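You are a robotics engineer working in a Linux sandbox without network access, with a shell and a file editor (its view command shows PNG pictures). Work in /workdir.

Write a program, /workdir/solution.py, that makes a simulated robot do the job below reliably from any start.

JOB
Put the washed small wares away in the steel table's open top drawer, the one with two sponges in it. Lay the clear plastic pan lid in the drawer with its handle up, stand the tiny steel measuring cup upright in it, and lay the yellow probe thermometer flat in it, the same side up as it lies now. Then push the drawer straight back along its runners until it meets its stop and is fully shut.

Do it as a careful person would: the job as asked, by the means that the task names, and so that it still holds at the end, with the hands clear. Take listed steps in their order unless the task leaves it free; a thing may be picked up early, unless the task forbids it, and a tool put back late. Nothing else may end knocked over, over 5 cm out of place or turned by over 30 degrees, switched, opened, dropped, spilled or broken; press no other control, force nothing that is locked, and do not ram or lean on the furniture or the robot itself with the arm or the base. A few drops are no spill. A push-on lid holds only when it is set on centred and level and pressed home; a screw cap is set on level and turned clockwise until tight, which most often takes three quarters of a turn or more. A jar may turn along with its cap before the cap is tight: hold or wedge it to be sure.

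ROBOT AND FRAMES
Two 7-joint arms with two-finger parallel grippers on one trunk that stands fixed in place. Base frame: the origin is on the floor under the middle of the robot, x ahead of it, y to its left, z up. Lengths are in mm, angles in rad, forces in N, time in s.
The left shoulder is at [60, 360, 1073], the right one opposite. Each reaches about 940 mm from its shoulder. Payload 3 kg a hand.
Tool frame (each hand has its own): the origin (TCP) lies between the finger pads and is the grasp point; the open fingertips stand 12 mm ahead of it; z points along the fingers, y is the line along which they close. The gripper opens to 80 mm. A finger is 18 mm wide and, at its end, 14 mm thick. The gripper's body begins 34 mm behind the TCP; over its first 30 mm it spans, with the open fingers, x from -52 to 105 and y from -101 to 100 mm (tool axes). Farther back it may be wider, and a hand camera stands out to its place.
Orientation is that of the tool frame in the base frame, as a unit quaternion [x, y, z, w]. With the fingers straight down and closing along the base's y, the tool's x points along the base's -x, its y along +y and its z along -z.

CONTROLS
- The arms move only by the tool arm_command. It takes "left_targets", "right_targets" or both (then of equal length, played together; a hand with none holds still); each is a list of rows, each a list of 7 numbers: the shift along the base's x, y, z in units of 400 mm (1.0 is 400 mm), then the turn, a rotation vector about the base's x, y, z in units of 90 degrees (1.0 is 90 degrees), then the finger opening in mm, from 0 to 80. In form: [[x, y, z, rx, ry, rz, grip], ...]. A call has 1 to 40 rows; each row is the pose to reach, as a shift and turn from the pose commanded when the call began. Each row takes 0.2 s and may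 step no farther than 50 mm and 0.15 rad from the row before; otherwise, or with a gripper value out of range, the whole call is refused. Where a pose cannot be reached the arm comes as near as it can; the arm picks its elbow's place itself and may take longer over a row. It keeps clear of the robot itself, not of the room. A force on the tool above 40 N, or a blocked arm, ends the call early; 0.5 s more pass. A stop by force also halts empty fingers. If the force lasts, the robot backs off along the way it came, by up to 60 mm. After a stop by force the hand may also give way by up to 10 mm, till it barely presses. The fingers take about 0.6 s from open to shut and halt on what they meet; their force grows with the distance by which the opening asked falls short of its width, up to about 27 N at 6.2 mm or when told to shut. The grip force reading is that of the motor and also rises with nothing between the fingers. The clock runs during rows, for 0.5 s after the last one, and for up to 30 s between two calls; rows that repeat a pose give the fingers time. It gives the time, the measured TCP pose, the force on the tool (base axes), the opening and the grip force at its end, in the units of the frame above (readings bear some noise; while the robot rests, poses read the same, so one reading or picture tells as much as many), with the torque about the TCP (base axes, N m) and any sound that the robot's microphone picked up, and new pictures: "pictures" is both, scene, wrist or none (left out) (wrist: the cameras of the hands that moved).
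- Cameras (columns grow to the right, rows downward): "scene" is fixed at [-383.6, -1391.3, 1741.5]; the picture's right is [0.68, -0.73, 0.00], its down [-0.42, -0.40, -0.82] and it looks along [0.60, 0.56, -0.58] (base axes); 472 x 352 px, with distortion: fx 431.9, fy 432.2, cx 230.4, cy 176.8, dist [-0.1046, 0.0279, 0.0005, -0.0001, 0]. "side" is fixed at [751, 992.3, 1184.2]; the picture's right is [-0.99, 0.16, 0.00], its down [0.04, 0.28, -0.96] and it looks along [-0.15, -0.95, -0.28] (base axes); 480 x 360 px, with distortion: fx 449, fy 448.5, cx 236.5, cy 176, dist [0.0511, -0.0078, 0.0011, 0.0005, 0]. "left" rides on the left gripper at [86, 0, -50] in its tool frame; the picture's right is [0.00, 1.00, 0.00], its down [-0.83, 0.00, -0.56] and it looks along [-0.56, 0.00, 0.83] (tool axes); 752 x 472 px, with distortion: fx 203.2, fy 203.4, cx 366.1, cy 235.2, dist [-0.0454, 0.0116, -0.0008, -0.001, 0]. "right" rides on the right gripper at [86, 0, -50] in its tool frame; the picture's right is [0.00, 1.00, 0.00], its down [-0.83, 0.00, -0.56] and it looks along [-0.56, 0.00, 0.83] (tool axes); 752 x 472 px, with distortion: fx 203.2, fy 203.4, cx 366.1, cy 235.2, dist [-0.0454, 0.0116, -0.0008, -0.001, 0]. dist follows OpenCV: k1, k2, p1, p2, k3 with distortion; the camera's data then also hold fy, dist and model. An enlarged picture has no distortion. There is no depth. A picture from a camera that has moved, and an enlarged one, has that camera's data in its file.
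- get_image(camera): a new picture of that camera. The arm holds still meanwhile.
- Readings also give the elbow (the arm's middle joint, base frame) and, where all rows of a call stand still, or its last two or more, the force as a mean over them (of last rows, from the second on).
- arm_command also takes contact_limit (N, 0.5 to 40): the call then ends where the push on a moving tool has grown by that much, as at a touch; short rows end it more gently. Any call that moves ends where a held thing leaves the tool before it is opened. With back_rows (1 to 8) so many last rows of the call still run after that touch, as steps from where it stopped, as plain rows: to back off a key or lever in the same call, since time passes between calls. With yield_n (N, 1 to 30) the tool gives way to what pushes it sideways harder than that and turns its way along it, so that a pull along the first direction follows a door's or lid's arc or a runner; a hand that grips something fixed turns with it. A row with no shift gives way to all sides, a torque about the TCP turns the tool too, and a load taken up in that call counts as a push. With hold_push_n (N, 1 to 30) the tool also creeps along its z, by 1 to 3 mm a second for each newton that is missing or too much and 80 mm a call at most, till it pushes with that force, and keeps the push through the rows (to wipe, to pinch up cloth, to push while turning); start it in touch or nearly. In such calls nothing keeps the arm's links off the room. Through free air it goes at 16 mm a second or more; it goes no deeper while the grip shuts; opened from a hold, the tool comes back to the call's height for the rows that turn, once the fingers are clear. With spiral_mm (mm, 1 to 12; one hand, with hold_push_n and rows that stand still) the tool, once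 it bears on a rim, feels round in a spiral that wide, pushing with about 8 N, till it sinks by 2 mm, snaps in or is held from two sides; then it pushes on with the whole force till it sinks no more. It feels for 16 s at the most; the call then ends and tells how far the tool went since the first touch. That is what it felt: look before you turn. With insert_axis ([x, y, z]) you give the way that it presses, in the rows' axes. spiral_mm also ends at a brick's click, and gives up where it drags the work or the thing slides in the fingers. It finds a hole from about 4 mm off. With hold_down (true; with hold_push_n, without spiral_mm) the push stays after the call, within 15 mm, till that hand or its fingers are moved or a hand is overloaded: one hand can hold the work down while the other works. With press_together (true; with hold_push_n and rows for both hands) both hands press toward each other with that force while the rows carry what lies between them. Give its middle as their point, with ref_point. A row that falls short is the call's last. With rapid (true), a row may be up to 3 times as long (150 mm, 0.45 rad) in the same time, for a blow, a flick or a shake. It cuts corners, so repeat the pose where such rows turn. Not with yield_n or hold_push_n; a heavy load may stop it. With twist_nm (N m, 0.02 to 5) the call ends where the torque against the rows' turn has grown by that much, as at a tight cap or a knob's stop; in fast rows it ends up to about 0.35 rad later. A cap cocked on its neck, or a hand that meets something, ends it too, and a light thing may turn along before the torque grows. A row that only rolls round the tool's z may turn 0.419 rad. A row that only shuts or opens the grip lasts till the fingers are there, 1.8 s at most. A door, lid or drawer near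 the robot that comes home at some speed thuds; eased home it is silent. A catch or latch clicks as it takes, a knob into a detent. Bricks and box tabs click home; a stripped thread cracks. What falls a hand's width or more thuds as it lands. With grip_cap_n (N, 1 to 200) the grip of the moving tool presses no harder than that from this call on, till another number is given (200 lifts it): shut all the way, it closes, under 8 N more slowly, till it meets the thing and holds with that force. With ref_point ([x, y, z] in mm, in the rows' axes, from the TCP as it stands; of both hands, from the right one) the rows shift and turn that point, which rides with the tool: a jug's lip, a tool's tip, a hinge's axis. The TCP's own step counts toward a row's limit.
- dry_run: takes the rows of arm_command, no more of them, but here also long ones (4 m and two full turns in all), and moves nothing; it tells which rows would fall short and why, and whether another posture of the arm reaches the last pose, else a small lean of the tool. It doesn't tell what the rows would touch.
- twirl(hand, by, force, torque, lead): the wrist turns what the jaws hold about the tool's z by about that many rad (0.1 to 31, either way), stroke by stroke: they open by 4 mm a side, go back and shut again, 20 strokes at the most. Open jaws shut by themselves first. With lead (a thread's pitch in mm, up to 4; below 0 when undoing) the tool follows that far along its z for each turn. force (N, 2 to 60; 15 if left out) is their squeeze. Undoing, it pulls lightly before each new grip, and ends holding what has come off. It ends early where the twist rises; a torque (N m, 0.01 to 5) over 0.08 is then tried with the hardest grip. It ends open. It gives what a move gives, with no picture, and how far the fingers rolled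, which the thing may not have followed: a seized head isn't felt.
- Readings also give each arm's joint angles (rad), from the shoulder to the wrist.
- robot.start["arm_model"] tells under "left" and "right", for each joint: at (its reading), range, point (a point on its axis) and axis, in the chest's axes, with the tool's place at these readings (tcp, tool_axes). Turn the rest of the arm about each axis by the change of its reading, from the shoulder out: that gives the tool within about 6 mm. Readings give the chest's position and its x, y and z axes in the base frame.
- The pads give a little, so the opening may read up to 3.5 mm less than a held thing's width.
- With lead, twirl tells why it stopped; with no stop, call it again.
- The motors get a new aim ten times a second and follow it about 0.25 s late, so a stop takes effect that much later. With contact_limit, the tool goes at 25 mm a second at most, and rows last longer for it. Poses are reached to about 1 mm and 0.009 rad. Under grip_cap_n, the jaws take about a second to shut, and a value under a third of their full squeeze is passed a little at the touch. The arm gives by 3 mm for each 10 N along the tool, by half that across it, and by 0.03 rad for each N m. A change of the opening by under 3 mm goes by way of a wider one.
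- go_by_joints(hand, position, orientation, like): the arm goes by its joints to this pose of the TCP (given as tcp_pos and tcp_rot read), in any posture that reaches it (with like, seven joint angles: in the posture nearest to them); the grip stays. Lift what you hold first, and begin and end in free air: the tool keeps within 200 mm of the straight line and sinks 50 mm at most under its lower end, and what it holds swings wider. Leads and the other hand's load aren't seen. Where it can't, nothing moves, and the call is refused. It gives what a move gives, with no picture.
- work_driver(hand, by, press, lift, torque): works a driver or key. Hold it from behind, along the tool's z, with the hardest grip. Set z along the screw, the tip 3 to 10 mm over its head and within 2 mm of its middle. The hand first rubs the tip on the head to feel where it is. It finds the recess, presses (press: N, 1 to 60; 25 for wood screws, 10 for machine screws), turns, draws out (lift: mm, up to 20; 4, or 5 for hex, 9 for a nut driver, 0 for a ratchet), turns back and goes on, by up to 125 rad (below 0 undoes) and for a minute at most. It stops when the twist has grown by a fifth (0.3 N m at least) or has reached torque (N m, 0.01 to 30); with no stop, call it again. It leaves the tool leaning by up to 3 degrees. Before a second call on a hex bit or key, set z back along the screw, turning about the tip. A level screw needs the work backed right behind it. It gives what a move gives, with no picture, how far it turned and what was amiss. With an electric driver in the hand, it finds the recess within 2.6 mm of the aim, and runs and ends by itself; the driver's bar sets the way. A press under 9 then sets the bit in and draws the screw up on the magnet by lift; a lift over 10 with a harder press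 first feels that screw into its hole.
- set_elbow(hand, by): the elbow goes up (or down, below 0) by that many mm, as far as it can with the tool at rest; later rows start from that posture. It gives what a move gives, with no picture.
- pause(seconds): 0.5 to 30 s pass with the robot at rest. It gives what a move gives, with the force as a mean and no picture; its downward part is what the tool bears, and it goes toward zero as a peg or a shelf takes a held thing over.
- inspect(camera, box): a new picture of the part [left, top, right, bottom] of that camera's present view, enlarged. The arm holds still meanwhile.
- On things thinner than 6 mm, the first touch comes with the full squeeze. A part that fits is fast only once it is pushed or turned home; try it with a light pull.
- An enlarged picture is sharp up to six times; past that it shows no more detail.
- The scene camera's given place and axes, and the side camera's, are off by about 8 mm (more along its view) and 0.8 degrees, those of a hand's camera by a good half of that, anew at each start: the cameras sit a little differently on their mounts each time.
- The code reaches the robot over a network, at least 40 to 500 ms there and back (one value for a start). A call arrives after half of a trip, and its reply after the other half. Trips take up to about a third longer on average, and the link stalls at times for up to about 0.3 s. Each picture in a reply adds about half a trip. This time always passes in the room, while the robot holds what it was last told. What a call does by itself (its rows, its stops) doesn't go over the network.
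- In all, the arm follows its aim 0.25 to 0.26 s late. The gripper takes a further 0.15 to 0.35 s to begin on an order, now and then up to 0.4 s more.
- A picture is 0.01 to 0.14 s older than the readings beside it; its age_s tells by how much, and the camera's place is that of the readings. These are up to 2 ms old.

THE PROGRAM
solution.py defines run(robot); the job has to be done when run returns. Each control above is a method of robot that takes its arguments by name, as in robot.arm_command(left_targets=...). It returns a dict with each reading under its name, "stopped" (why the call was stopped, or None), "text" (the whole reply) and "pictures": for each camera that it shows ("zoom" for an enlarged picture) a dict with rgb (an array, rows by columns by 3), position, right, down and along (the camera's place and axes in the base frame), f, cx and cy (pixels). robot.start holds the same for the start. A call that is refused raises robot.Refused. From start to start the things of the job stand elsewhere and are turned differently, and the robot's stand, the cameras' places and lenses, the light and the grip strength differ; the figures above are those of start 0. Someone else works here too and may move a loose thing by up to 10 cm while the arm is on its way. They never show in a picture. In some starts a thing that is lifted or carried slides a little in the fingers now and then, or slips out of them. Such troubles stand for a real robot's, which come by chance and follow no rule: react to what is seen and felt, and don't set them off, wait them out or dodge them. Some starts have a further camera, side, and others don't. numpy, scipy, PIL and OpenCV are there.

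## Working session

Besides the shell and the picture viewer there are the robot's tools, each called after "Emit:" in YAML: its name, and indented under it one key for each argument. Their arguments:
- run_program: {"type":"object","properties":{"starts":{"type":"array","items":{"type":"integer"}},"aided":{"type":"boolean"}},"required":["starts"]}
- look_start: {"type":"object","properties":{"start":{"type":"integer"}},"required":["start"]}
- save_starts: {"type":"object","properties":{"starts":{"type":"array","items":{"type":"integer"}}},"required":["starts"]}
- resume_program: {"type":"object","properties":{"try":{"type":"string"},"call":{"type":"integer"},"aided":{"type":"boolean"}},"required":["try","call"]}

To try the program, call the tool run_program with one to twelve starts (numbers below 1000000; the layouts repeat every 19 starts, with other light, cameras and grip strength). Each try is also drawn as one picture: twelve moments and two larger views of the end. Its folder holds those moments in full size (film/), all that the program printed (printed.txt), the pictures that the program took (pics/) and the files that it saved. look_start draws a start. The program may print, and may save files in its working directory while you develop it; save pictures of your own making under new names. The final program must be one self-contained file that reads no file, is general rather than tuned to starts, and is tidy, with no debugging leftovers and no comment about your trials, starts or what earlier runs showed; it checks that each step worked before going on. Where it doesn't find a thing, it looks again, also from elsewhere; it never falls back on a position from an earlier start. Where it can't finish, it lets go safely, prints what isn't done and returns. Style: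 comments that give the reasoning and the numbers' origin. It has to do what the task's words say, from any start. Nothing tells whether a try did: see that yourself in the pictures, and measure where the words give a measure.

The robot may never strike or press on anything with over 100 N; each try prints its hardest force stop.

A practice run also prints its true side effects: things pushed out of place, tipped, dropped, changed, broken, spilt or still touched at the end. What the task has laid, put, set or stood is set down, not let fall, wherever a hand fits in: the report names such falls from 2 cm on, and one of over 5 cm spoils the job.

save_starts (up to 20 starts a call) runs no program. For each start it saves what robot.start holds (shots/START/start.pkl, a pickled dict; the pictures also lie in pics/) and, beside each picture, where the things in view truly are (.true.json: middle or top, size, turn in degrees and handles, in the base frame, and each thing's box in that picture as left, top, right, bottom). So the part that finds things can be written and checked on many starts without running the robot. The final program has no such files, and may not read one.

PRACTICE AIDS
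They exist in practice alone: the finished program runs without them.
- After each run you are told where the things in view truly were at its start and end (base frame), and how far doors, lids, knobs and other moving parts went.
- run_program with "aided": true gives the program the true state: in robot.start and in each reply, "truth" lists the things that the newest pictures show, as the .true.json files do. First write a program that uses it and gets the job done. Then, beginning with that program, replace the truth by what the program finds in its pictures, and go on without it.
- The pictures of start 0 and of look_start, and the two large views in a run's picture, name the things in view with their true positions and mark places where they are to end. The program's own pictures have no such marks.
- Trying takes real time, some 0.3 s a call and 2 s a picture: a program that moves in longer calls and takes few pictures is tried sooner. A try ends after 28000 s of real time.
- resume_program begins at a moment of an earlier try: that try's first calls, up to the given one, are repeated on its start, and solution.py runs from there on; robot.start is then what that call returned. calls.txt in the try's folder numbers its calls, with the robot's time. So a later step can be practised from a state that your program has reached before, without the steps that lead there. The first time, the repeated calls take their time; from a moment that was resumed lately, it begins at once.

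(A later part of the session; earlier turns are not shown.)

```bash
cd /workdir && cat src/p3*.py src/p4*.py
```

```text
# ---------------------------------------------------------------- finding the drawer

def find_sponges(view, frame, area, step):
    """The sponges' tops: green and 100 x 60 mm, which the green pail is not."""
    grid = Grid(area, step)
    rgb, seen = view.top(frame, grid, SPONGE_TOP)
    green = rgb[..., 1] - np.maximum(rgb[..., 0], rgb[..., 2])
    return [patch for patch in patches(green, green > 0.06 * rgb.sum(2) + 4, seen, grid)
            if patch.whole and 85 < patch.length < 120 and 45 < patch.width < 78]


def sponge_pair(views):
    """The base-frame place between two sponges that lie within a drawer's width, or None."""
    for view in views:
        found = [patch.middle for patch in find_sponges(view, Frame(), (0, 1200, -900, 900), 3)]
        if len(found) == 2 and distance(*found) < 2 * WALL_V:
            return np.mean(found, 0)
    return None


def likely_yaws(views, middle):
    """Directions in which the drawer may run: along the commonest edges, away from the robot."""
    votes = np.zeros(90)
    for view in views:
        field = edge_field(*view.top(Frame(), Grid(around(middle, 450), 4), WALL_TOP), 4.0)
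        degrees = np.rint(np.degrees(bearing(field) / 2)).astype(int) % 90
        votes += np.bincount(degrees.ravel(), (field ** 2).sum(2).ravel() ** 2, 90)
    votes = sum(np.roll(votes, k) * (3 - abs(k)) for k in range(-2, 3))
    peaks = np.flatnonzero((votes >= np.roll(votes, 1)) & (votes > np.roll(votes, -1)))
    yaws = np.radians(np.add.outer(peaks[np.argsort(-votes[peaks])][:2], [0, 90, 180, 270])).ravel()
    return yaws[heading(yaws) @ middle > 0]


def streaks(view, frame, across, limits, span, z, flank):
    """For each mm along the axis `across`, how well (up to 1) a bright line shows there.

    The line lies at height z, covers `span` of the other axis and is lighter than what lies
    `flank` mm to both sides, as the top of a steel wall is.
    """
    limits = (limits[0] - flank, limits[1] + flank)
    rgb, seen = view.top(frame, Grid((*span, *limits) if across else (*limits, *span), 1.0), z)
    white = cv2.GaussianBlur(np.moveaxis(rgb.min(2), across, 0), (0, 0), flank / 5)
    seen = np.moveaxis(seen, across, 0)
    rise = white[flank:-flank] - np.maximum(white[:-2 * flank], white[2 * flank:])
    return (np.tanh(rise / 40) * (seen[:-2 * flank] & seen[2 * flank:])).mean(1)


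def rough_room(views, middle):
    """The room frame and how far the drawer is drawn out, to about 10 mm, from its sponges."""
    def scan(frame, *line):
        # The views disagree by some 8 mm either way until the camera's mount is known.
        return np.mean([maximum_filter1d(streaks(view, frame, *line), 17) for view in views], 0)

    def peak(values, first):
        values = uniform_filter1d(values, 11)
        return values.max(), first + values.argmax()

    # The sponges lie somewhere in the drawer, which is 500 mm wide and draws out by 440 mm at most.
    guesses = []
    for yaw in likely_yaws(views, middle):
        frame = Frame(*middle, yaw)
        walls, apart = scan(frame, 1, (-470, 470), (-60, 60), WALL_TOP, 8), int(2 * WALL_V)
        wall_score, v = peak(np.minimum(walls[:-apart], walls[apart:]), WALL_V - 470)
        edge_score, edge = peak(scan(frame, 0, (0, 420), (v - 200, v + 200), TABLE_Z, 10), 0)
        panel_score, panel = peak(scan(frame, 0, (-450, -30), (v - 200, v + 200), PANEL_TOP, 16), -450)
        room = Frame(*frame.to_base([edge - EDGE_U, v, 0])[:2], yaw)
        guesses.append((wall_score + edge_score + panel_score, room, edge - EDGE_U + PANEL_U - panel))
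    return max(guesses, key=lambda guess: guess[0])[1:]


def fit_room(views, frame, drawn_out, mount_error):
    """Refine the frame, the drawer's travel and the camera's mount error together.

    The views are rolled against each other, so a mount error moves the drawer's lines and the
    sponges differently in each. Also tells whether the lines agree with the result.
    """
    along_u, along_v = np.linspace(60 - drawn_out, -30, 4), np.linspace(-240, 240, 7)
    # axis across it, place when shut, whether it moves with the drawer, pieces, height, flank
    lines = ((1, WALL_V, 0, along_u, WALL_TOP, 7), (1, -WALL_V, 0, along_u, WALL_TOP, 7),
             (0, EDGE_U, 0, along_v, TABLE_Z, 9), (0, PANEL_U, 1, along_v, PANEL_TOP, 16))
    marks, sponges = [], []
    for view in views:
        view.remount(mount_error)
        for across, place, moves, cuts, z, flank in lines:
            first = place - moves * drawn_out - 20
            for span in zip(cuts, cuts[1:]):
                profile = streaks(view, frame, across, (first, first + 40), span, z, flank)
                if profile.max() > 0.3:
                    crest = first + np.flatnonzero(profile > 0.8 * profile.max()).mean()
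                    point = at((np.mean(span), crest) if across else (crest, np.mean(span)), z)
                    marks.append((view, view.ray(frame, point), z, across, place, moves))
        for patch in find_sponges(view, frame, (-drawn_out, 60, -280, 280), 1.0):
            sponges.append((view, view.ray(frame, at(patch.centroid, SPONGE_TOP)), patch.centroid))
    # Two sightings nearer than about half a sponge's width are of the same sponge.
    twins = [(i, j) for i in range(len(sponges)) for j in range(i) if distance(sponges[i][2], sponges[j][2]) < 35]

    def misfit(x):
        room = Frame(*x[:3])
        for view in views:
            view.remount(x[4:])
        off_line = [view.hit(room, ray, z)[across] - place + moves * x[3]
                    for view, ray, z, across, place, moves in marks]
        tops = [view.hit(room, ray, SPONGE_TOP) for view, ray, _ in sponges]
        return np.concatenate([off_line, *(tops[i] - tops[j] for i, j in twins), x[4:] / MOUNT_SPREAD])

    fit = least_squares(misfit, [*frame.origin[:2], frame.yaw, drawn_out, *mount_error], loss='soft_l1',
                        x_scale=[4.5, 4.5, 0.008, 4.5, *MOUNT_SPREAD])
    # Good marks scatter by about 1 mm; the views together hold some 45 of them.
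    agreeing = [mark[2:] for mark, off in zip(marks, fit.fun) if abs(off) < 3]
    sound = len(set(agreeing)) == len(lines) and len(agreeing) > max(20, 0.7 * len(marks))
    return Frame(*fit.x[:3]), fit.x[3], fit.x[4:], sound


# ---------------------------------------------------------------- finding the things

# score is the share of the outline that shows; display_up is told for the thermometer only.
Sighting = namedtuple('Sighting', 'place yaw surface score display_up', defaults=[None])


def rounded_outline(half_length, half_width, rounding, spacing):
    """Rows of x, y and the normal's angle around a rectangle with round corners."""
    rows = []
    for quarter, (a, b) in enumerate([(half_length, half_width), (half_width, half_length)] * 2):
        side = [(a, y, 0.0) for y in np.arange(rounding - b, b - rounding, spacing)]
        corner = [(*(rounding * (heading(t) - 1) + (a, b)), t) for t in np.arange(0, np.pi / 2, spacing / rounding)]
        rows.append(np.array(side + corner) @ turned(quarter * np.pi / 2).T + quarter * np.pi / 2 * UP)
    return np.vstack(rows)


# A shape lists outlines, each with its height over the surface and its share of the score.
LID_SHAPE = ((14, 0.40, rounded_outline(88, 81.5, 20, 3)),       # flange
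             (3, 0.35, rounded_outline(84, 77.5, 17, 3)),        # plate
             (20, 0.25, rounded_outline(27, 4.5, 4.5, 2)))       # handle, along the long side
CUP_SHAPE = ((40, 1.0, rounded_outline(29.3, 29.3, 29.3, 1)),)   # rim; the foot is narrower
THERMOMETER_SHAPE = ((14, 0.5, rounded_outline(50, 16, 6, 2)),   # body
                     (9, 0.5, np.array([(x, 0, np.pi / 2) for x in range(58, 140, 2)])))  # probe


def match(view, frame, shape, surface, area, step, yaws, grain, faint=False):
    """The place in the area and the turn at which the shape lies best on the picture's edges."""
    pad = int(max(np.hypot(*outline[:, :2].T).max() for *_, outline in shape) / step) + 2
    grid = Grid(widened(area, pad * step), step)
    fields = []
    for height, *_ in shape:
        rgb, seen = view.top(frame, grid, surface.z + height)
        # A sponge's green and blue edges would pass for a part of any outline.
        seen &= ~grown(rgb[..., 0] < 0.7 * rgb.max(2) - 6, int(9 / step))
        if faint:  # only thin lines: leave out the lamps' smooth glare
            rgb = rgb - cv2.GaussianBlur(rgb, (0, 0), 2.4)
        fields.append(edge_field(rgb, seen, grain))
    found = []
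    for yaw in yaws:
        score = 0
        for field, (_, share, outline) in zip(fields, shape):
            stencil = np.zeros((2 * pad + 1, 2 * pad + 1, 2), np.float32)
            cells = np.rint(outline[:, :2] @ turned(yaw)[:2, :2].T / step).astype(int) + pad
            np.add.at(stencil, tuple(cells.T), heading(2 * (outline[:, 2] + yaw)) * share / len(outline))
            score = score + cv2.matchTemplate(field, stencil, cv2.TM_CCORR)
        best = np.unravel_index(score.argmax(), score.shape)
        found.append(Sighting(grid.place(np.add(best, pad)), yaw, surface, score[best]))
    return max(found, key=lambda sighting: sighting.score)


def find_lid(view, frame, surface, area):
    rough = match(view, frame, LID_SHAPE, surface, area, 2.0, np.radians(np.arange(0, 180, 4)), 0.8, faint=True)
    # The lid is nearly square, so the fine look tries it both ways.
    yaws = rough.yaw + np.radians([quarter + k for quarter in (0, 90) for k in range(-4, 5)])
    return match(view, frame, LID_SHAPE, surface, around(rough.place, 12), 1.0, yaws, 0.8)


def find_cup(view, frame, surface, area):
    rough = match(view, frame, CUP_SHAPE, surface, area, 2.0, [0.0], 4.0)
    return match(view, frame, CUP_SHAPE, surface, around(rough.place, 6), 1.0, [0.0], 2.5)


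def yellowness(rgb):
    tint = rgb[..., :2].min(-1) - rgb[..., 2]
    return tint, tint > 0.25 * rgb.max(-1) + 15  # the body has 0.4 to 0.8, the brush's bristles less


def find_thermometer(view, frame, surface, area):
    """Its place is the middle of the 100 x 32 mm yellow body; its yaw points along the probe."""
    grid = Grid(widened(area, 70), 1.5)
    rgb, seen = view.top(frame, grid, surface.z + 11)
    found = [Sighting(np.full(2, np.inf), 0.0, surface, 0.0)]
    for patch in patches(*yellowness(rgb), seen, grid):
        if 85 < patch.length < 130 and 24 < patch.width < 62:  # seen aslant, its side adds to it
            yaws = patch.yaw + np.radians([end + k for end in (0, 180) for k in range(-5, 6)])
            best = match(view, frame, THERMOMETER_SHAPE, surface, around(patch.middle, 5), 1.0, yaws, 2.5)
            body = Frame(*frame.to_base(at(best.place, 0))[:2], frame.yaw + best.yaw)
            window, _ = view.top(body, Grid((-20, 20, -6, 6), 1.0), surface.z + 18)
            found.append(best._replace(display_up=yellowness(window)[1].mean() < 0.5))
    return max(found, key=lambda sighting: sighting.score)


# surfaces          where it may lie, at first or after a slip
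# sure              a score that nothing else in the room reaches
# grip_height       leaves the fingertips (12 mm past the TCP) some mm over the surface, or over the
#                   lid's plate; the cup is taken by its rim, where it is widest
# opening, release  the jaws' width before the grip, and on letting go among the other things
# held              the jaws' reading on the thing
# inset             how far from a surface's edges its middle is to stay
# plan              discs (place along its yaw, radius) that cover it as seen from above
Thing = namedtuple('Thing', 'name surfaces find sure height grip_height grip_offset opening release held inset plan')
LID = Thing('pan lid', (DRAWER, TABLE, BOARD), find_lid, sure=0.55, height=14, grip_height=23, grip_offset=10,
            opening=50, release=50, held=9.3, inset=125, plan=((-12, 86), (12, 86)))
CUP = Thing('measuring cup', (DRAWER, TABLE), find_cup, sure=0.62, height=40, grip_height=35, grip_offset=0,
            opening=80, release=80, held=58.0, inset=70, plan=((0, 30),))
THERMOMETER = Thing('thermometer', (DRAWER, TABLE), find_thermometer, sure=0.6, height=18, grip_height=16,
                    grip_offset=0, opening=65, release=46, held=31.5, inset=75,
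                    plan=(*((x, 17) for x in range(-34, 35, 17)), *((x, 4) for x in range(60, 161, 10))))
```

```bash
cd /workdir && cat src/p5*.py src/p6*.py
```

```text
# ---------------------------------------------------------------- the arms

# From the robot's arm model: the links' lengths, the wrist's place behind and beside the TCP,
# and the angles by which the cranked links stand off their joints' axes.
UPPER_ARM, FOREARM, TOOL_LENGTH, WRIST_OFFSET = 326.6, 392.8, 207.0, 88.0
UPPER_CRANK, FOREARM_CRANK = 0.255, 0.212
MAX_ROLL = 2.55    # the last joint turns 2.86 rad each way from its middle
ROW_TURN = 0.13    # a row may turn by 0.15 rad
HAND_ROOM = 150.0  # the hand stands out 110 mm from the TCP's axis; the rest is margin
UPRIGHT = np.zeros(2)


def tool_axes(yaw, lean=UPRIGHT):
    """The tool's axes: fingers down, camera toward yaw, then the fingers swung toward lean (rad)."""
    c, s = heading(yaw)
    return Rotation.from_rotvec([lean[1], -lean[0], 0]).as_matrix() @ [[c, s, 0], [s, -c, 0], [0, 0, -1]]


def yaw_and_lean(axes):
    z = axes[:, 2]
    lean = heading(bearing(z)) * np.arccos(np.clip(-z[2], -1, 1))
    return bearing(Rotation.from_rotvec([-lean[1], lean[0], 0]).apply(axes[:, 0])), lean


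def corner_angles(span):
    """The angles at the shoulder and at the wrist in the triangle that the arm forms."""
    cosines = [(a * a + span ** 2 - b * b) / (2 * a * span) for a, b in ((UPPER_ARM, FOREARM), (FOREARM, UPPER_ARM))]
    return np.arccos(np.clip(cosines, -1, 1))


class Arm:
    """One arm, moved and read in the room frame."""

    def __init__(self, robot, side):
        self.robot, self.side = robot, side
        self.sign = 1 if side == 'right' else -1  # the left arm mirrors the right
        self.frame, self.free_radius = Frame(), np.inf
        self.reading = robot.start
        self.opening = 80.0
        self.held = None

    def enter(self, frame):
        """Take on the room frame, and work out how far out the hand can go round without meeting the bin."""
        self.frame = frame
        self.free_radius = clearance(at([self.shoulder], HANGING_BIN.bottom), HAND_ROOM, [HANGING_BIN])

    def read(self, name):
        return np.array(self.reading[f'{self.side}_{name}'], float)

    @property
    def shoulder(self):
        return self.frame.from_base([60, -360 * self.sign, 1073])

    @property
    def tcp(self):
        return self.frame.from_base(self.read('tcp_pos'))

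    @property
    def axes(self):
        return self.frame.axes.T @ Rotation.from_quat(self.read('tcp_rot')).as_matrix()

    def outward(self, point):
        return bearing(np.asarray(point)[..., :2] - self.shoulder[:2])

    def roll(self, point, yaw):
        """How far the last joint stands from its middle with the camera toward yaw."""
        return wrap(yaw - self.outward(point) - np.pi - self.sign * np.pi / 4)

    def wrist(self, point, axes):
        """The wrist's place, and the direction in which the tool stands out beside it."""
        z, reach = axes[:, 2], point - self.shoulder
        beside = unit(reach - (reach @ z)[..., None] * z)
        return point - TOOL_LENGTH * z - WRIST_OFFSET * beside, beside

    def slack(self, point, axes):
        """By how much the arm is short of full stretch in this pose."""
        return UPPER_ARM + FOREARM - distance(self.wrist(point, axes)[0], self.shoulder)

    def radius(self, point):
        return distance(point[:2], self.shoulder[:2])

    def drawn_in(self, point, by):
        return point - at(max(by, 0) * heading(self.outward(point)), 0)

    def within_reach(self, point, axes):
        while self.slack(point, axes) < 2 and self.radius(point) > 300:
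            point = self.drawn_in(point, 1)
        return point

    def path(self, point, yaw, lean, step):
        """Poses from here on, evenly spaced and in reach; the hand turns the way its joint allows."""
        point0, (yaw0, lean0) = self.tcp, yaw_and_lean(self.axes)
        point, lean = np.asarray(point, float), lean0 if lean is None else np.asarray(lean)
        turn = 0.0 if yaw is None else (wrap(self.outward(point) - self.outward(point0))
                                        + self.roll(point, yaw) - self.roll(point0, yaw0))
        count = int(max(distance(point, point0) / step, (abs(turn) + distance(lean, lean0)) / ROW_TURN)) + 1
        poses = [(point0, self.axes)]
        for part in np.arange(1, count + 1) / count:
            axes = tool_axes(yaw0 + part * turn, lean0 + part * (lean - lean0))
            poses.append((self.within_reach(point0 + part * (point - point0), axes), axes))
        return poses

    def play(self, start, poses, **options):
        """One call that goes through the poses; returns why it was stopped, or None."""
        rows = []
        for point, axes in poses:
            shift, turn = point - start[0], Rotation.from_matrix(axes @ start[1].T).as_rotvec()
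            rows.append([*(self.frame.axes @ shift / 400), *(self.frame.axes @ turn / (np.pi / 2)), self.opening])
        try:
            self.take(self.robot.arm_command(**{f'{self.side}_targets': rows}, **options))
        except self.robot.Refused as refusal:
            raise Setback(f'a move of the {self.side} arm was refused: {refusal}') from None
        return self.reading['stopped']

    def take(self, reading):
        self.reading = reading
        if self.held and self.read('width') < 4:  # less than the lid's handle, the thinnest hold
            name, self.held = self.held.name, None
            raise Setback(f'the {name} is not between the fingers')

    def check_arrival(self, point):
        if self.reading['stopped']:
            raise Impasse(f"the {self.side} arm was stopped: {self.reading['stopped']}")
        if distance(self.tcp, point) > 12:  # near full stretch it may sag by some mm
            raise Setback(f'the {self.side} arm fell short of its aim')

    def move(self, point, yaw=None, lean=None, step=40.0, feel=None):
        """Go straight to a pose by `step` mm a row. With `feel` (N), stop at a touch and return True."""
        poses = self.path(point, yaw, lean, step)
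        rows = 40 if yaw is None else int(3 / ROW_TURN)  # a call must turn by less than half a turn
        options = {'contact_limit': feel} if feel else {}
        for first in range(0, len(poses) - 1, rows):
            if self.play(poses[first], poses[first + 1:first + 1 + rows], **options):
                if feel:
                    return True
                break
        self.check_arrival(poses[-1][0])
        return False

    def shift(self, by, **options):
        return self.move(self.tcp + by, **options)

    def push_to(self, point, step=5.0, feel=12.0):
        """Push on to a point, or return True where two touches in one place show a stop.

        The drawer's runners take about 3.5 N, and starting it moving some 5 N more.
        """
        last = None
        while self.move(point, step=step, feel=feel):
            if last is not None and distance(last, point) - distance(self.tcp, point) < 1.5:
                return True
            last = self.tcp
        return False

    def fingers(self, opening):
        self.opening, self.held = float(opening), None
        here = (self.tcp, self.axes)
        self.play(here, [here] * 3)

    def grip(self, thing):
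        self.fingers(0)
        if abs(self.read('width') - thing.held) > 5:  # the pads give by up to 3.5 mm
            raise Setback(f'the fingers did not close on the {thing.name}')
        self.held = thing

    def rise(self):
        if self.tcp[2] < TRAVEL_Z - 10:
            self.move(at(self.tcp, TRAVEL_Z))

    def draw_in(self):
        excess = self.radius(self.tcp) - self.free_radius
        if excess > 10:
            self.move(self.drawn_in(self.tcp, excess))

    def posture(self, point, axes):
        """The joint angles for a pose, with the elbow over the line from shoulder to hand."""
        outward, (yaw, lean) = self.outward(point), yaw_and_lean(axes)
        reach = self.wrist(point, axes)[0] - self.shoulder
        at_shoulder, at_wrist = corner_angles(np.linalg.norm(reach))
        from_vertical = np.arccos(unit(reach)[2])
        upper, fore = from_vertical - at_shoulder - UPPER_CRANK, from_vertical + at_wrist + FOREARM_CRANK
        return np.array([self.sign * wrap(outward + self.frame.yaw), upper, 0, fore - upper, 0,
                         np.pi - fore - lean @ heading(outward), -self.sign * self.roll(point, yaw) - np.pi / 4])

    def swing(self, point, yaw, lean=UPRIGHT):
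        """Go through free air to a pose. The hand goes round the shoulder, so it passes the bin drawn in."""
        point = np.asarray(point, float)
        if (self.tcp[1] < HANGING_BIN.place[1]) != (point[1] < HANGING_BIN.place[1]):
            self.draw_in()
            excess = self.radius(point) - self.free_radius
            if excess > 10:
                self.go_by_joints(self.drawn_in(point, excess), yaw, lean)
        self.go_by_joints(point, yaw, lean)

    def go_by_joints(self, point, yaw, lean):
        """Go into the posture for which reach and room are worked out.

        On straight moves the arm lets its elbow drift aside, till a joint meets its end.
        """
        axes = tool_axes(yaw, lean)
        point = self.within_reach(point, axes)
        try:
            self.take(self.robot.go_by_joints(
                hand=self.side, position=self.frame.to_base(point).tolist(), like=self.posture(point, axes).tolist(),
                orientation=Rotation.from_matrix(self.frame.axes @ axes).as_quat().tolist()))
        except self.robot.Refused:
            self.move(point, yaw, lean)
        self.check_arrival(point)

    def park(self):
        """Before its own shoulder and above everything nearby, out of the other arm's way."""
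        self.rise()
        self.swing(self.frame.from_base([400, -430 * self.sign, 1180]), np.pi - self.frame.yaw)


# ---------------------------------------------------------------- room to move

# The hand as balls (x, y, z, radius in the tool frame): body, box, camera, handles, flange.
HAND_BALLS = np.array(
    [(x, y, z, 10) for x in (-22, 22) for y in (-92, -46, 0, 46, 92) for z in (-44, -90)]
    + [(-45, y, z, 8) for y in (-10, 10) for z in (-46, -72)] + [(88, 0, -65, 22)]
    + [(x, y, -125, 22) for x in (-20, 20) for y in (-68, 68)]
    + [(0, 0, z, 46) for z in range(-130, -260, -20)], float)
FINGER_BALLS = ((7, 3, 9), (12, -12, 10), (18, -26, 11))  # outside the pad, z, radius
# The wrist's fork and the forearm: to the arm's left, back along the forearm, radius.
WRIST_BALLS = np.array([(-10, 0, 50), (20, 0, 52), (50, 0, 52), (75, 0, 52), (95, 0, 37), (90, 40, 40),
                        (90, 80, 35), (85, 120, 35), (80, 160, 35), (0, 220, 58), (0, 300, 58)], float)

Block = namedtuple('Block', 'place yaw half_sides rounding bottom top')


def box(u0, u1, v0, v1, bottom, top):
    return Block(((u0 + u1) / 2, (v0 + v1) / 2), 0.0, ((u1 - u0) / 2, (v1 - v0) / 2), 0, bottom, top)


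def blocks_of(thing, place, yaw, surface):
    top = surface.z + thing.height
    if thing is LID:
        return [Block(place, yaw, (88, 81), 20, surface.z, top), Block(place, yaw, (28, 5), 0, surface.z, top + 10)]
    return [Block(place + x * heading(yaw), 0.0, (r, r), r, surface.z, top) for x, r in thing.plan]


# The furniture as measured, in the room frame.
HANGING_BIN = box(489, 800, -500, -305, 1095, 1335)  # on the wall, between table and drainboard
PAILS = box(540, 800, -292, 150, TABLE_Z, 1040)      # the strip at the table's back where they stand
BOARD_RIM = [box(100, 700, -440, -400, BOARD_Z, 890), box(100, 135, -1500, -400, BOARD_Z, 890)]
TABLE_TOP = [box(0, 900, -292, 1500, 840, TABLE_Z), box(22, 900, -292, 300, 800, 840)]  # and its frame
SURROUNDINGS = [*BOARD_RIM, HANGING_BIN, PAILS]


def drawer_walls(drawn_out):
    front = 22 - drawn_out
    return [box(front, 225, 247, 256, 600, WALL_TOP), box(front, 225, -256, -247, 600, WALL_TOP),
            box(front, front + 7, -256, 256, 600, WALL_TOP), box(front - 18, front, -280, 280, 600, PANEL_TOP)]


def arm_balls(arm, points, axes, opening):
    """The balls (middles for each TCP in points, radii) that cover the right hand and forearm."""
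    fingers = [(0, side * (opening / 2 + y), z, r) for side in (-1, 1) for y, z, r in FINGER_BALLS]
    hand = np.vstack([HAND_BALLS, fingers])
    wrist, beside = arm.wrist(points, axes)
    back = unit(arm.shoulder - wrist)
    rise = corner_angles(distance(arm.shoulder, wrist))[1][:, None] + FOREARM_CRANK
    forearm = back * np.cos(rise) + unit(UP - back[:, 2:] * back) * np.sin(rise)
    links = wrist[:, None] + WRIST_BALLS[:, :2] @ np.stack([np.cross(beside, axes[:, 2]), forearm], 1)
    return np.hstack([points[:, None] + hand[:, :3] @ axes.T, links]), np.hstack([hand[:, 3], WRIST_BALLS[:, 2]])


def thing_balls(thing, places, yaw, surface):
    along, radii = np.transpose(thing.plan)
    return at(places[:, None] + np.outer(along, heading(yaw)), surface.z + 5), radii


def clearance(middles, radii, blocks):
    """For each set of balls, the smallest gap to any of the blocks."""
    least = np.full(middles.shape[:-2], np.inf)
    for block in blocks:
        local = abs((middles[..., :2] - block.place) @ turned(block.yaw)[:2, :2])
        aside = np.linalg.norm(np.maximum(local - block.half_sides + block.rounding, 0), axis=-1) - block.rounding
        above = np.maximum(block.bottom - middles[..., 2], middles[..., 2] - block.top)
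        least = np.minimum(least, (np.hypot(np.maximum(aside, 0), np.maximum(above, 0)) - radii).min(-1))
    return least


def way_down(middles, radii, blocks):
    """The smallest gap at the end of a way straight down, or to what overhangs that way."""
    passing = [clearance(middles + lift * UP, radii, [*TABLE_TOP, HANGING_BIN]) for lift in (60, 120, 170, 215)]
    return np.min([clearance(middles, radii, blocks), *passing], 0)


Spot = namedtuple('Spot', 'room tcp yaw middles radii')


def free_spots(arm, thing, turn, blocks):
    """Where the hand can set the thing down in the drawer, roomiest first.

    turn is the thing's yaw less the hand's. A mm of the arm's slack is worth 2.5 mm of gap,
    since an arm near full stretch only has to get there, not to keep off anything.
    """
    # Between these limits the hand has a chance to fit between the panel, the walls and the table.
    points = at(Grid((-230, -50, -200, 200), 7).places.reshape(-1, 2), DRAWER_Z + thing.grip_height)
    spots = []
    for yaw in np.radians(np.arange(0, 360, 90 if thing is CUP else 30)):
        axes = tool_axes(yaw)
        tcps = points[(arm.slack(points, axes) > 4) & (abs(arm.roll(points, yaw)) < MAX_ROLL)]
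        parts = arm_balls(arm, tcps, axes, thing.release), thing_balls(thing, tcps[:, :2], yaw + turn, DRAWER)
        middles, radii = (np.hstack(both) for both in zip(*parts))
        room = np.minimum(way_down(middles, radii, blocks), 2.5 * arm.slack(tcps, axes))
        spots += [Spot(room[k], tcps[k], yaw, middles[k], radii) for k in np.flatnonzero(room > 2)]
    return sorted(spots, key=lambda spot: -spot.room)


def best_spot(arm, thing, turn, blocks):
    """The roomiest spot; for the cup, the one that also leaves the most room for the thermometer."""
    spots = free_spots(arm, thing, turn, blocks)
    if not spots:
        raise Impasse(f'there is no room for the {thing.name} where the hand can go')
    # Neighbouring spots are much alike, so a sample of the roomier ones will do.
    later = free_spots(arm, THERMOMETER, 0.0, blocks)[:800:5] if thing is CUP else []
    if not later:
        return spots[0]
    rooms, middles = np.array([spot.room for spot in later]), np.array([spot.middles for spot in later])

    def room_for_both(spot):
        gaps = clearance(middles, later[0].radii, blocks_of(CUP, spot.tcp[:2], 0.0, DRAWER))
        return min(spot.room, np.minimum(rooms, gaps).max())

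    return max(spots[:1500:3], key=room_for_both)
```

```bash
cd /workdir && cat src/p7*.py
```

```text
# ---------------------------------------------------------------- the job

LOOK_LEAN = 0.85   # the camera points 0.59 rad back at the fingers; so it looks 0.26 rad outward
MAX_LEAN = 0.82    # with more, the hand's body would meet the table before the fingers grip
TRIES = 8          # for each thing; bringing it nearer and every slip take one
LID_U = -66.0      # the TCP where the lid is laid down: the hand's body is 14 mm off the table's edge
LID_HALF = 88.0    # half the lid's length
TABLE_CORNER = (150, -230, TRAVEL_Z)  # over the table, on the way from the drainboard to the drawer

Stance = namedtuple('Stance', 'tcp yaw lean')


def attempt(step, *arguments):
    """Take a step, and tell whether it went without a setback."""
    try:
        step(*arguments)
    except Setback as setback:
        print(f'Setback: {setback}.')
        return False
    return True


class Job:
    def __init__(self, robot):
        self.robot = robot
        self.arm, self.left = Arm(robot, 'right'), Arm(robot, 'left')
        self.mount_error = np.zeros(6)
        self.drawn_out = None
        self.sponges = []
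        self.seen = {}          # for each thing that the hand doesn't hold, its last sighting
        self.display_up = None  # the thermometer as it lay at first
        self.taken_at = None    # the stance in which the held thing was gripped
        self.turn = 0.0         # the held thing's yaw less the hand's

    # ------------------------------------------------------------ looking

    def look(self):
        picture = self.robot.get_image(camera='right')['pictures']['right']
        return View(picture, self.arm.read('width'), self.mount_error)

    def find_sponge_pair(self):
        start = self.robot.start
        middle = sponge_pair([View(start['pictures'][side], start[f'{side}_width']) for side in ('right', 'left')])
        # Else look around from the height at which the hands start, which is above everything.
        for place in ((450, -150), (350, -500), (350, 150)):
            if middle is None:
                self.arm.swing(at(place, 1150), self.arm.outward(place) + np.pi)
                middle = sponge_pair([self.look()])
        if middle is None:
            raise Setback('no drawer with two sponges is in sight')
        return middle

    def find_drawer(self):
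        arm = self.arm
        self.left.park()
        middle = self.find_sponge_pair()
        outward = arm.outward(middle)
        # From 250 mm short of the sponges the hand is over the drawer, whichever way that runs.
        for short, height in ((250, 1040), (190, 1000), (300, 1090)):
            views, point = [], at(middle - short * heading(outward), height)
            # A quarter turn from picture to picture; a camera that is turned outward looks back, unless it leans.
            for roll, lean in ((-1.4, 0), (0, 0), (1.6, 0), (3.1, 0.5)):
                arm.swing(point, outward + np.pi + roll, lean * heading(outward))
                views.append(self.look())
            frame, drawn_out = rough_room(views, middle)
            error = np.zeros(6)
            for _ in range(2):  # the second round takes its marks with the camera's mount corrected
                frame, drawn_out, error, sound = fit_room(views, frame, drawn_out, error)
            if sound:
                arm.enter(frame)
                self.left.enter(frame)
                self.drawn_out, self.mount_error = drawn_out, error
                for view in views:
                    self.note_sponges(view)
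                return
        raise Setback("the drawer's edges could not be made out")

    def note_sponges(self, view):
        found = find_sponges(view, self.arm.frame, (-self.drawn_out, 130, -260, 260), 2.0)
        if len(found) == 2:
            self.sponges = [Block(p.middle, p.yaw, (51, 32), 0, DRAWER_Z, SPONGE_TOP) for p in found]

    def obstacles(self, but):
        things = [block for thing, seen in self.seen.items() if thing is not but
                  for block in blocks_of(thing, seen.place, seen.yaw, seen.surface)]
        return TABLE_TOP + SURROUNDINGS + drawer_walls(self.drawn_out) + self.sponges + things

    def look_over(self, surface, target):
        arm = self.arm
        arm.rise()
        if surface is DRAWER:  # from the front, to see in under the table's edge
            arm.swing(at(target, TRAVEL_Z), np.pi)
        else:                  # aslant, which puts the lamps' glare nearer than the target
            outward = heading(arm.outward(target))
            arm.swing(at(target - 170 * outward, 1060), bearing(outward), LOOK_LEAN * outward)
        view = self.look()
        if surface is DRAWER:
            self.note_sponges(view)
        return view

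    def sight(self, thing, view, surface, area):
        """The thing as the view shows it in the area, or None.

        A weak match still counts if the best one in the whole area is where the thing last was.
        """
        new, old = thing.find(view, self.arm.frame, surface, area), self.seen.get(thing)
        # A toppled cup can show 0.7 of a rim; on the drawer's plain floor a standing one shows more.
        if new.score > (0.73 if thing is CUP and surface is DRAWER else thing.sure):
            self.seen[thing] = new
            return new
        if old and old.surface is surface and distance(new.place, old.place) < 10:
            return old
        return None

    def search(self, thing, first):
        """Look for the thing on the surface given, then wherever else it may have come to lie."""
        for surface in dict.fromkeys((first, *thing.surfaces)):
            for target in surface.lookouts:
                view = self.look_over(surface, target)
                seen = self.sight(thing, view, surface, surface.area)
                if seen:
                    if thing is CUP and surface is TABLE:  # the cup may have to be set down beside it
                        self.sight(THERMOMETER, view, surface, surface.area)
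                    return seen
        self.seen.pop(thing, None)
        return None

    def look_again(self, thing):
        """The thing near where it last was: someone may have moved it by 10 cm."""
        old = self.seen[thing]
        return self.sight(thing, self.look(), old.surface, around(old.place, 130))

    def lies_in_drawer(self, thing):
        """Whether a thing that was left in the drawer shows there, standing or lying as it should."""
        if thing not in self.seen or self.seen[thing].surface is not DRAWER:
            return False
        seen = self.look_again(thing) or self.search(thing, DRAWER)
        return seen is not None and seen.surface is DRAWER and seen.display_up in (None, self.display_up)

    # ------------------------------------------------------------ taking a thing

    def upright_stance(self, thing, seen):
        """The grip from above that has the most room and the least roll, or None."""
        arm, blocks, options = self.arm, self.obstacles(thing), []
        for yaw in seen.yaw + np.arange(0, 2 * np.pi, np.pi / 6 if thing is CUP else np.pi):
            # The lid is held a little toward the camera, so it reaches farther into the drawer.
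            tcp = at(seen.place + thing.grip_offset * heading(yaw), seen.surface.z + thing.grip_height)
            axes, roll = tool_axes(yaw), abs(arm.roll(tcp, yaw))
            room = way_down(*arm_balls(arm, tcp[None], axes, thing.opening), blocks)[0]
            # The slack covers the arm model's error of 6 mm; more than 15 mm of room is of no use.
            if arm.slack(tcp, axes) > 8 and roll < MAX_ROLL and room > 2:
                options.append((min(room, 15) - 3 * roll, Stance(tcp, yaw, UPRIGHT)))
        return max(options, key=lambda option: option[0])[1] if options else None

    def nearer_place(self, thing, seen):
        """The nearest place that the upright hand reaches well, clear of the edges and other things."""
        places = Grid(widened(seen.surface.area, -thing.inset), 5).places.reshape(-1, 2)
        points = at(places, seen.surface.z + thing.grip_height)
        others = [block for block in self.obstacles(thing) if block.bottom == seen.surface.z < block.top]
        free = clearance(points[:, None], 60, others) > 0  # the open fingers stand out that far
        free &= clearance(at(places, HANGING_BIN.bottom)[:, None], HAND_ROOM, [HANGING_BIN]) > 0
        slack = np.where(free, self.arm.slack(points, tool_axes(0)), 0)
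        if slack.max() < 12:
            raise Impasse(f'there is no free place nearby for the {thing.name}')
        good = places[slack > min(25, slack.max() - 3)]  # a dragged thing lags or strays by some 15 mm
        return good[distance(good, seen.place).argmin()]

    def leaning_stance(self, thing, seen):
        """Leaning outward just enough to grip the far cup, or to press on a far flat thing."""
        arm, z, options = self.arm, seen.surface.z, []
        way = at(self.nearer_place(thing, seen) - seen.place, 0)
        # The lid is pressed on its plate, midway between handle and flange, on whichever side
        # keeps the hand off the drainboard's rim.
        for spot in seen.place + (52 * heading(np.arange(12) * np.pi / 6) if thing is LID else np.zeros((1, 2))):
            yaw = arm.outward(spot)
            outward = heading(yaw)
            for lean in np.linspace(0.2, MAX_LEAN, 32):
                (c, s), axes = heading(lean), tool_axes(yaw, lean * outward)
                if thing is CUP:  # the slanting pads cross its rim where that is widest
                    tcp = at(spot - 4 * s * outward, z + 33)
                else:  # the fingertips' lowest edge, 9 mm beside and 12 mm past the TCP, is on the spot
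                    top = z + (4 if thing is LID else thing.height)
                    tcp = at(spot + (9 * c - 12 * s) * outward, top + 12 * c + 9 * s)
                slack = arm.slack(tcp, axes)
                if slack > 10:
                    break
            room = clearance(*arm_balls(arm, np.array([tcp, tcp + way]), axes, 0), SURROUNDINGS).min()
            if slack > -12:  # the pads, and the plate's flat, are wide enough to fall that much short
                options.append((min(room, 20) + min(slack, 10) - 10 * lean, Stance(tcp, yaw, lean * outward)))
        if not options:
            raise Impasse(f'the {thing.name} lies out of reach')
        return max(options, key=lambda option: option[0])[1]

    def approach(self, thing):
        """Bring the open fingers to 40 mm from the thing, looking again on the way."""
        arm = self.arm
        for _ in range(4):
            seen = self.seen[thing]
            stance = self.upright_stance(thing, seen)
            if not stance and seen.surface is DRAWER:
                raise Impasse(f'the hand has no room to grip the {thing.name} in the drawer')
            tcp, yaw, lean = stance or self.leaning_stance(thing, seen)
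            back = -tool_axes(yaw, lean)[:, 2]
            arm.rise()
            arm.swing(np.maximum(tcp + 110 * back, [-np.inf, -np.inf, TRAVEL_Z]), yaw, lean)
            arm.opening = thing.opening if stance else 80.0
            for gap in (110, 40):
                if distance(arm.tcp, tcp + gap * back) > 15:
                    arm.move(tcp + gap * back, yaw, lean, step=30)
                new = self.look_again(thing)
                if new is None:
                    raise Setback(f'the {thing.name} is no longer to be seen where it was')
                moved, turn = new.place - seen.place, wrap(2 * (new.yaw - seen.yaw)) / 2
                if np.linalg.norm(moved) > 12 or abs(turn) > 0.2:  # more than two looks differ by: plan anew
                    break
                seen, tcp, yaw = new, tcp + at(moved, 0), yaw + (turn if stance else 0)
            else:
                return Stance(tcp, yaw, lean)
        raise Setback(f'the {thing.name} is in another place at every look')

    def close_on(self, thing, stance):
        arm = self.arm
        if arm.move(*stance, step=5, feel=6) and distance(arm.tcp, stance.tcp) > 6:
            raise Setback(f'the fingers met something on their way to the {thing.name}')
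        arm.grip(thing)
        self.taken_at, self.turn = stance, self.seen.pop(thing).yaw - stance.yaw

    def bring_nearer(self, thing, stance):
        arm, seen = self.arm, self.seen[thing]
        goal = self.nearer_place(thing, seen)
        way, back = at(goal - seen.place, 0), -tool_axes(stance.yaw, stance.lean)[:, 2]
        if thing is CUP:  # 25 mm up, it passes over the thermometer
            self.close_on(thing, stance)
            arm.move(stance.tcp + 25 * UP + 0.1 * way, step=8)
            arm.move(stance.tcp + 25 * UP + way, step=20)
            self.set_down(thing, stance.tcp + way)
        else:  # a flat thing slides on the steel more easily than under the rubber fingertips
            arm.fingers(0)
            arm.move(stance.tcp + 14 * UP, step=15)
            if not arm.move(stance.tcp - 10 * UP, step=2, feel=4):
                raise Setback(f'the fingertips did not meet the {thing.name}')
            arm.shift(-1.2 * UP)  # the hand eases off after a touch; this is some 4 N again
            arm.shift(way, step=5, feel=12)
            arm.shift(25 * UP)
            arm.opening = 80.0
        arm.shift(90 * back)
        self.seen[thing] = seen._replace(place=goal)
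        if not self.look_again(thing):
            raise Setback(f'the {thing.name} is not where it was brought')

    # ------------------------------------------------------------ laying it in

    def set_down(self, thing, tcp):
        """Lower the held thing till it bears on the surface under it, and let go."""
        arm = self.arm
        # 3 N is over the force's noise, and levels a thing that has tipped in the fingers.
        if not arm.move(tcp - 10 * UP, step=2, feel=3):
            raise Setback(f'the {thing.name} met nothing to stand on')
        if arm.tcp[2] > tcp[2] + 4:  # early: make sure that it is more than a brush
            arm.move(tcp - 10 * UP, step=2, feel=5)
        if arm.tcp[2] > tcp[2] + 14:
            raise Setback(f'the {thing.name} came down on something')
        arm.fingers(thing.release)

    def lid_spot(self):
        """The TCP for the lid: as far in as the hand gets, in the free lane nearest the right wall."""
        tcps = at(Grid((LID_U, LID_U, -122, 122), 4).places[0], DRAWER_Z + LID.grip_height)  # 25 mm off the walls
        blocks = self.obstacles(LID)
        hand = arm_balls(self.arm, tcps, tool_axes(np.pi), LID.release)
        lid = thing_balls(LID, tcps[:, :2] + (LID.grip_offset, 0), 0.0, DRAWER)
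        room = np.minimum(clearance(*hand, blocks), clearance(*lid, blocks))
        room[self.arm.slack(tcps, tool_axes(np.pi)) < 2] = 0
        if room.max() <= 2:
            raise Impasse('there is no room for the pan lid where the hand can go')
        return tcps[np.minimum(room, 8).argmax()]

    def lay_in(self, thing):
        arm, blocks = self.arm, self.obstacles(thing)
        if thing is LID:  # it goes down clear of the table's edge, then in under it
            tcp, yaw = self.lid_spot(), np.pi
            entry = np.array([-LID_HALF - LID.grip_offset - 27, tcp[1]])
        else:
            spot = best_spot(arm, thing, self.turn, blocks)
            tcp, yaw, entry = spot.tcp, spot.yaw, spot.tcp[:2]
        if arm.tcp[2] < TRAVEL_Z - 30:  # gently off the surface, and as high as the cup or a sponge
            arm.shift(45 * UP, step=12)
        if arm.tcp[2] < WALL_TOP and abs(wrap(yaw_and_lean(arm.axes)[0] - yaw)) < 0.4:
            arm.move(tcp + 45 * UP, yaw, step=20)  # it is in the drawer already, and need not turn much
        else:
            arm.rise()
            if arm.tcp[1] < TABLE.area[2]:  # so as not to hold it over the floor
                arm.swing(TABLE_CORNER, yaw)
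            arm.swing(at(entry, TRAVEL_Z), yaw)
            arm.move(at(entry, 780))  # 20 mm lower than the table's frame
        arm.move(tcp + 28 * UP, step=25)
        self.set_down(thing, tcp)
        place = arm.tcp[:2] - thing.grip_offset * heading(yaw)
        self.seen[thing] = Sighting(place, yaw + self.turn, DRAWER, 0.0)
        arm.shift((thing.height + 20) * UP, step=15)
        if thing is LID:
            self.slide_lid_back(tcp[1])
        arm.rise()
        arm.fingers(80)

    def slide_lid_back(self, v):
        """Push the lid in under the table, which frees the floor that the hand can get at."""
        arm = self.arm
        # The open fingers, 9 mm to each side of the TCP, go down 8 mm before its near edge.
        start = np.array([LID_U + LID.grip_offset - LID_HALF - 17, v, DRAWER_Z + LID.height + 2])
        blocks = self.obstacles(LID)

        def merit(lean):  # leaning toward the front takes the wrist away from the panel
            axes = tool_axes(np.pi, (lean, 0))
            gap = clearance(*arm_balls(arm, start[None], axes, LID.release), blocks)[0]
            return min(gap, 2 * arm.slack(start, axes), 22) + lean

        lean = max(np.arange(0, -0.4, -0.02), key=merit)
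        if merit(lean) > 4:
            arm.move(start + 40 * UP, np.pi, (lean, 0))
            if not arm.move(start, step=4, feel=5):
                arm.move((LID_U + 4, v, start[2] - 1), np.pi, UPRIGHT, step=6, feel=8)
                self.seen[LID] = self.seen[LID]._replace(place=arm.tcp[:2] + (9 + LID_HALF, 0))
        arm.move((-120, v, DRAWER_Z + 75), np.pi, UPRIGHT)  # midway between the panel and the table

    def may_stay(self, thing, seen):
        """Whether a thing that has slipped into the drawer is best left where it lies."""
        if not self.upright_stance(thing, seen):
            return True
        blocks = self.obstacles(thing)
        if thing is LID or clearance(*thing_balls(thing, seen.place[None], seen.yaw, DRAWER), blocks)[0] < 2:
            return False  # the lid takes up the room that the others need; what touches may lie askew
        if thing is THERMOMETER:
            return True
        # The cup has to leave room for the thermometer, whichever way round that is gripped.
        blocks += blocks_of(thing, seen.place, seen.yaw, DRAWER)
        choices = [free_spots(self.arm, THERMOMETER, turn, blocks) for turn in (0, np.pi)]
        return all(spots and spots[0].room > 8 for spots in choices)

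    def put_away(self, thing, where):
        """Take the thing and lay it in, starting afresh from wherever it is after each setback.

        where is the surface to search first, or None while the last sighting holds.
        """
        arm, impasses = self.arm, 0
        for _ in range(TRIES):
            try:
                if not arm.held:
                    seen = self.search(thing, where) if where else self.seen.get(thing)
                    if seen is None:
                        print(f'The {thing.name} is nowhere to be seen standing or lying as it should.')
                        return
                    if self.display_up is None:
                        self.display_up = seen.display_up
                    if seen.surface is DRAWER and self.may_stay(thing, seen):
                        return
                    stance = self.approach(thing)
                    if stance.lean.any():
                        self.bring_nearer(thing, stance)
                        where = None
                        continue
                    self.close_on(thing, stance)
                self.lay_in(thing)
                if self.lies_in_drawer(thing):
                    return
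                where = None
            except Setback as setback:
                print(f'Setback: {setback}.')
                where = DRAWER if arm.tcp[0] < 0 else TABLE if arm.tcp[1] > -350 or thing is not LID else BOARD
                attempt(self.back_off)
                impasses += isinstance(setback, Impasse)
                if impasses > 1:  # going on would only meet the same obstacle again
                    break
        if arm.held:
            attempt(self.give_back)

    def confirm(self, thing):
        try:
            return self.lies_in_drawer(thing)
        except Setback as setback:
            print(f'Setback: {setback}.')
            return False

    def back_off(self):
        """After a setback: get the hand clear, and with a thing in it, see anew what is in its way."""
        arm = self.arm
        if not arm.held:  # the fingers open only part way while they are down among the things
            arm.fingers(max(arm.opening, 50))
            arm.rise()
            arm.draw_in()
            arm.fingers(80)
        elif self.taken_at.lean.any():  # held aslant, it would not stand in the drawer
            self.give_back()
        elif arm.tcp[0] < 0:
            view = self.look_over(DRAWER, DRAWER.lookouts[1])
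            for thing in [thing for thing, seen in self.seen.items() if seen.surface is DRAWER]:
                self.sight(thing, view, DRAWER, DRAWER.area)
        else:
            arm.rise()
            arm.draw_in()

    def give_back(self):
        """Set the held thing down where it was taken."""
        arm, (tcp, yaw, lean) = self.arm, self.taken_at
        arm.rise()
        arm.move(at(tcp, TRAVEL_Z), yaw, lean)
        arm.move(tcp - 15 * UP, step=4, feel=3)
        arm.fingers(arm.held.release)
        arm.rise()

    # ------------------------------------------------------------ shutting the drawer

    def shut_drawer(self):
        """Two straight pushes with the shut fingers on the drawer's middle line.

        The handle of the open drawer can be too close to the robot's platform, so the first
        push is on the panel. The second is on the handle, since with the fingers on the panel
        the hand's body would meet the table's edge before the drawer is home.
        """
        # The fingertips start 20 mm before the panel, and 35 mm below its top. Leaning toward
        # the table keeps the hand's body off the panel.
        before, lean = np.array([-self.drawn_out - 28, 0, PANEL_TOP - 23]), np.array([0.2, 0])
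        # With the drawer shut, the pads bear on the bar here: its radius and half a finger before it.
        home, handle_lean = np.array([HANDLE_U - 14, 0, HANDLE_Z - 6]), np.array([0.35, 0])
        # A shoulder nearer than 380 mm cramps the arm.
        able = [arm for arm in (self.left, self.arm) if arm.radius(before) > 380
                and arm.slack(home, tool_axes(np.pi, handle_lean)) > 15]
        if not able:
            raise Setback('neither arm can follow the drawer all the way')
        arm = able[0]
        self.arm.park()
        arm.swing(at(before, TRAVEL_Z), np.pi, lean)
        arm.opening = 0.0
        try:
            arm.move(before)
            if arm.push_to(at((-115, 0), before[2])):  # the drawer then stands some 110 mm open
                raise Setback('the drawer is caught on something')
            arm.move(at((-185, 0), before[2]), np.pi, handle_lean)  # 23 mm clear of the handle
            arm.move(at((-185, 0), home[2]), step=20)
            # The stop is hard, so the last 14 mm go at 3 mm a second.
            stopped = arm.push_to(home - (14, 0, 0)) or arm.push_to(home + (12, 0, 0), step=0.6, feel=9)
            if not stopped:
                raise Setback("the drawer's stop was not felt")
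            if arm.tcp[0] < home[0] - 7:
                raise Setback('the drawer stops short of shut')
        finally:
            arm.move((min(arm.tcp[0] - 15, -130), 0, arm.tcp[2]), step=15)
            arm.rise()
            arm.fingers(80)


def run(robot):
    job = Job(robot)
    if not attempt(job.find_drawer):
        print('Not done: nothing is put away, and the drawer is still open.')
        return
    job.put_away(LID, BOARD)
    job.put_away(CUP, TABLE)
    job.put_away(THERMOMETER, TABLE)
    # One thing may have been upset while the next went in, so look at all three once more.
    undone = []
    for thing in (LID, CUP, THERMOMETER):
        if not job.confirm(thing):
            undone.append(f'the {thing.name} is not in the drawer as it should be')
    if not attempt(job.shut_drawer):
        undone.append('the drawer is not shut')
    print('Not done: ' + '; '.join(undone) + '.' if undone else 'Done: all three are in the drawer, and it is shut.')
```

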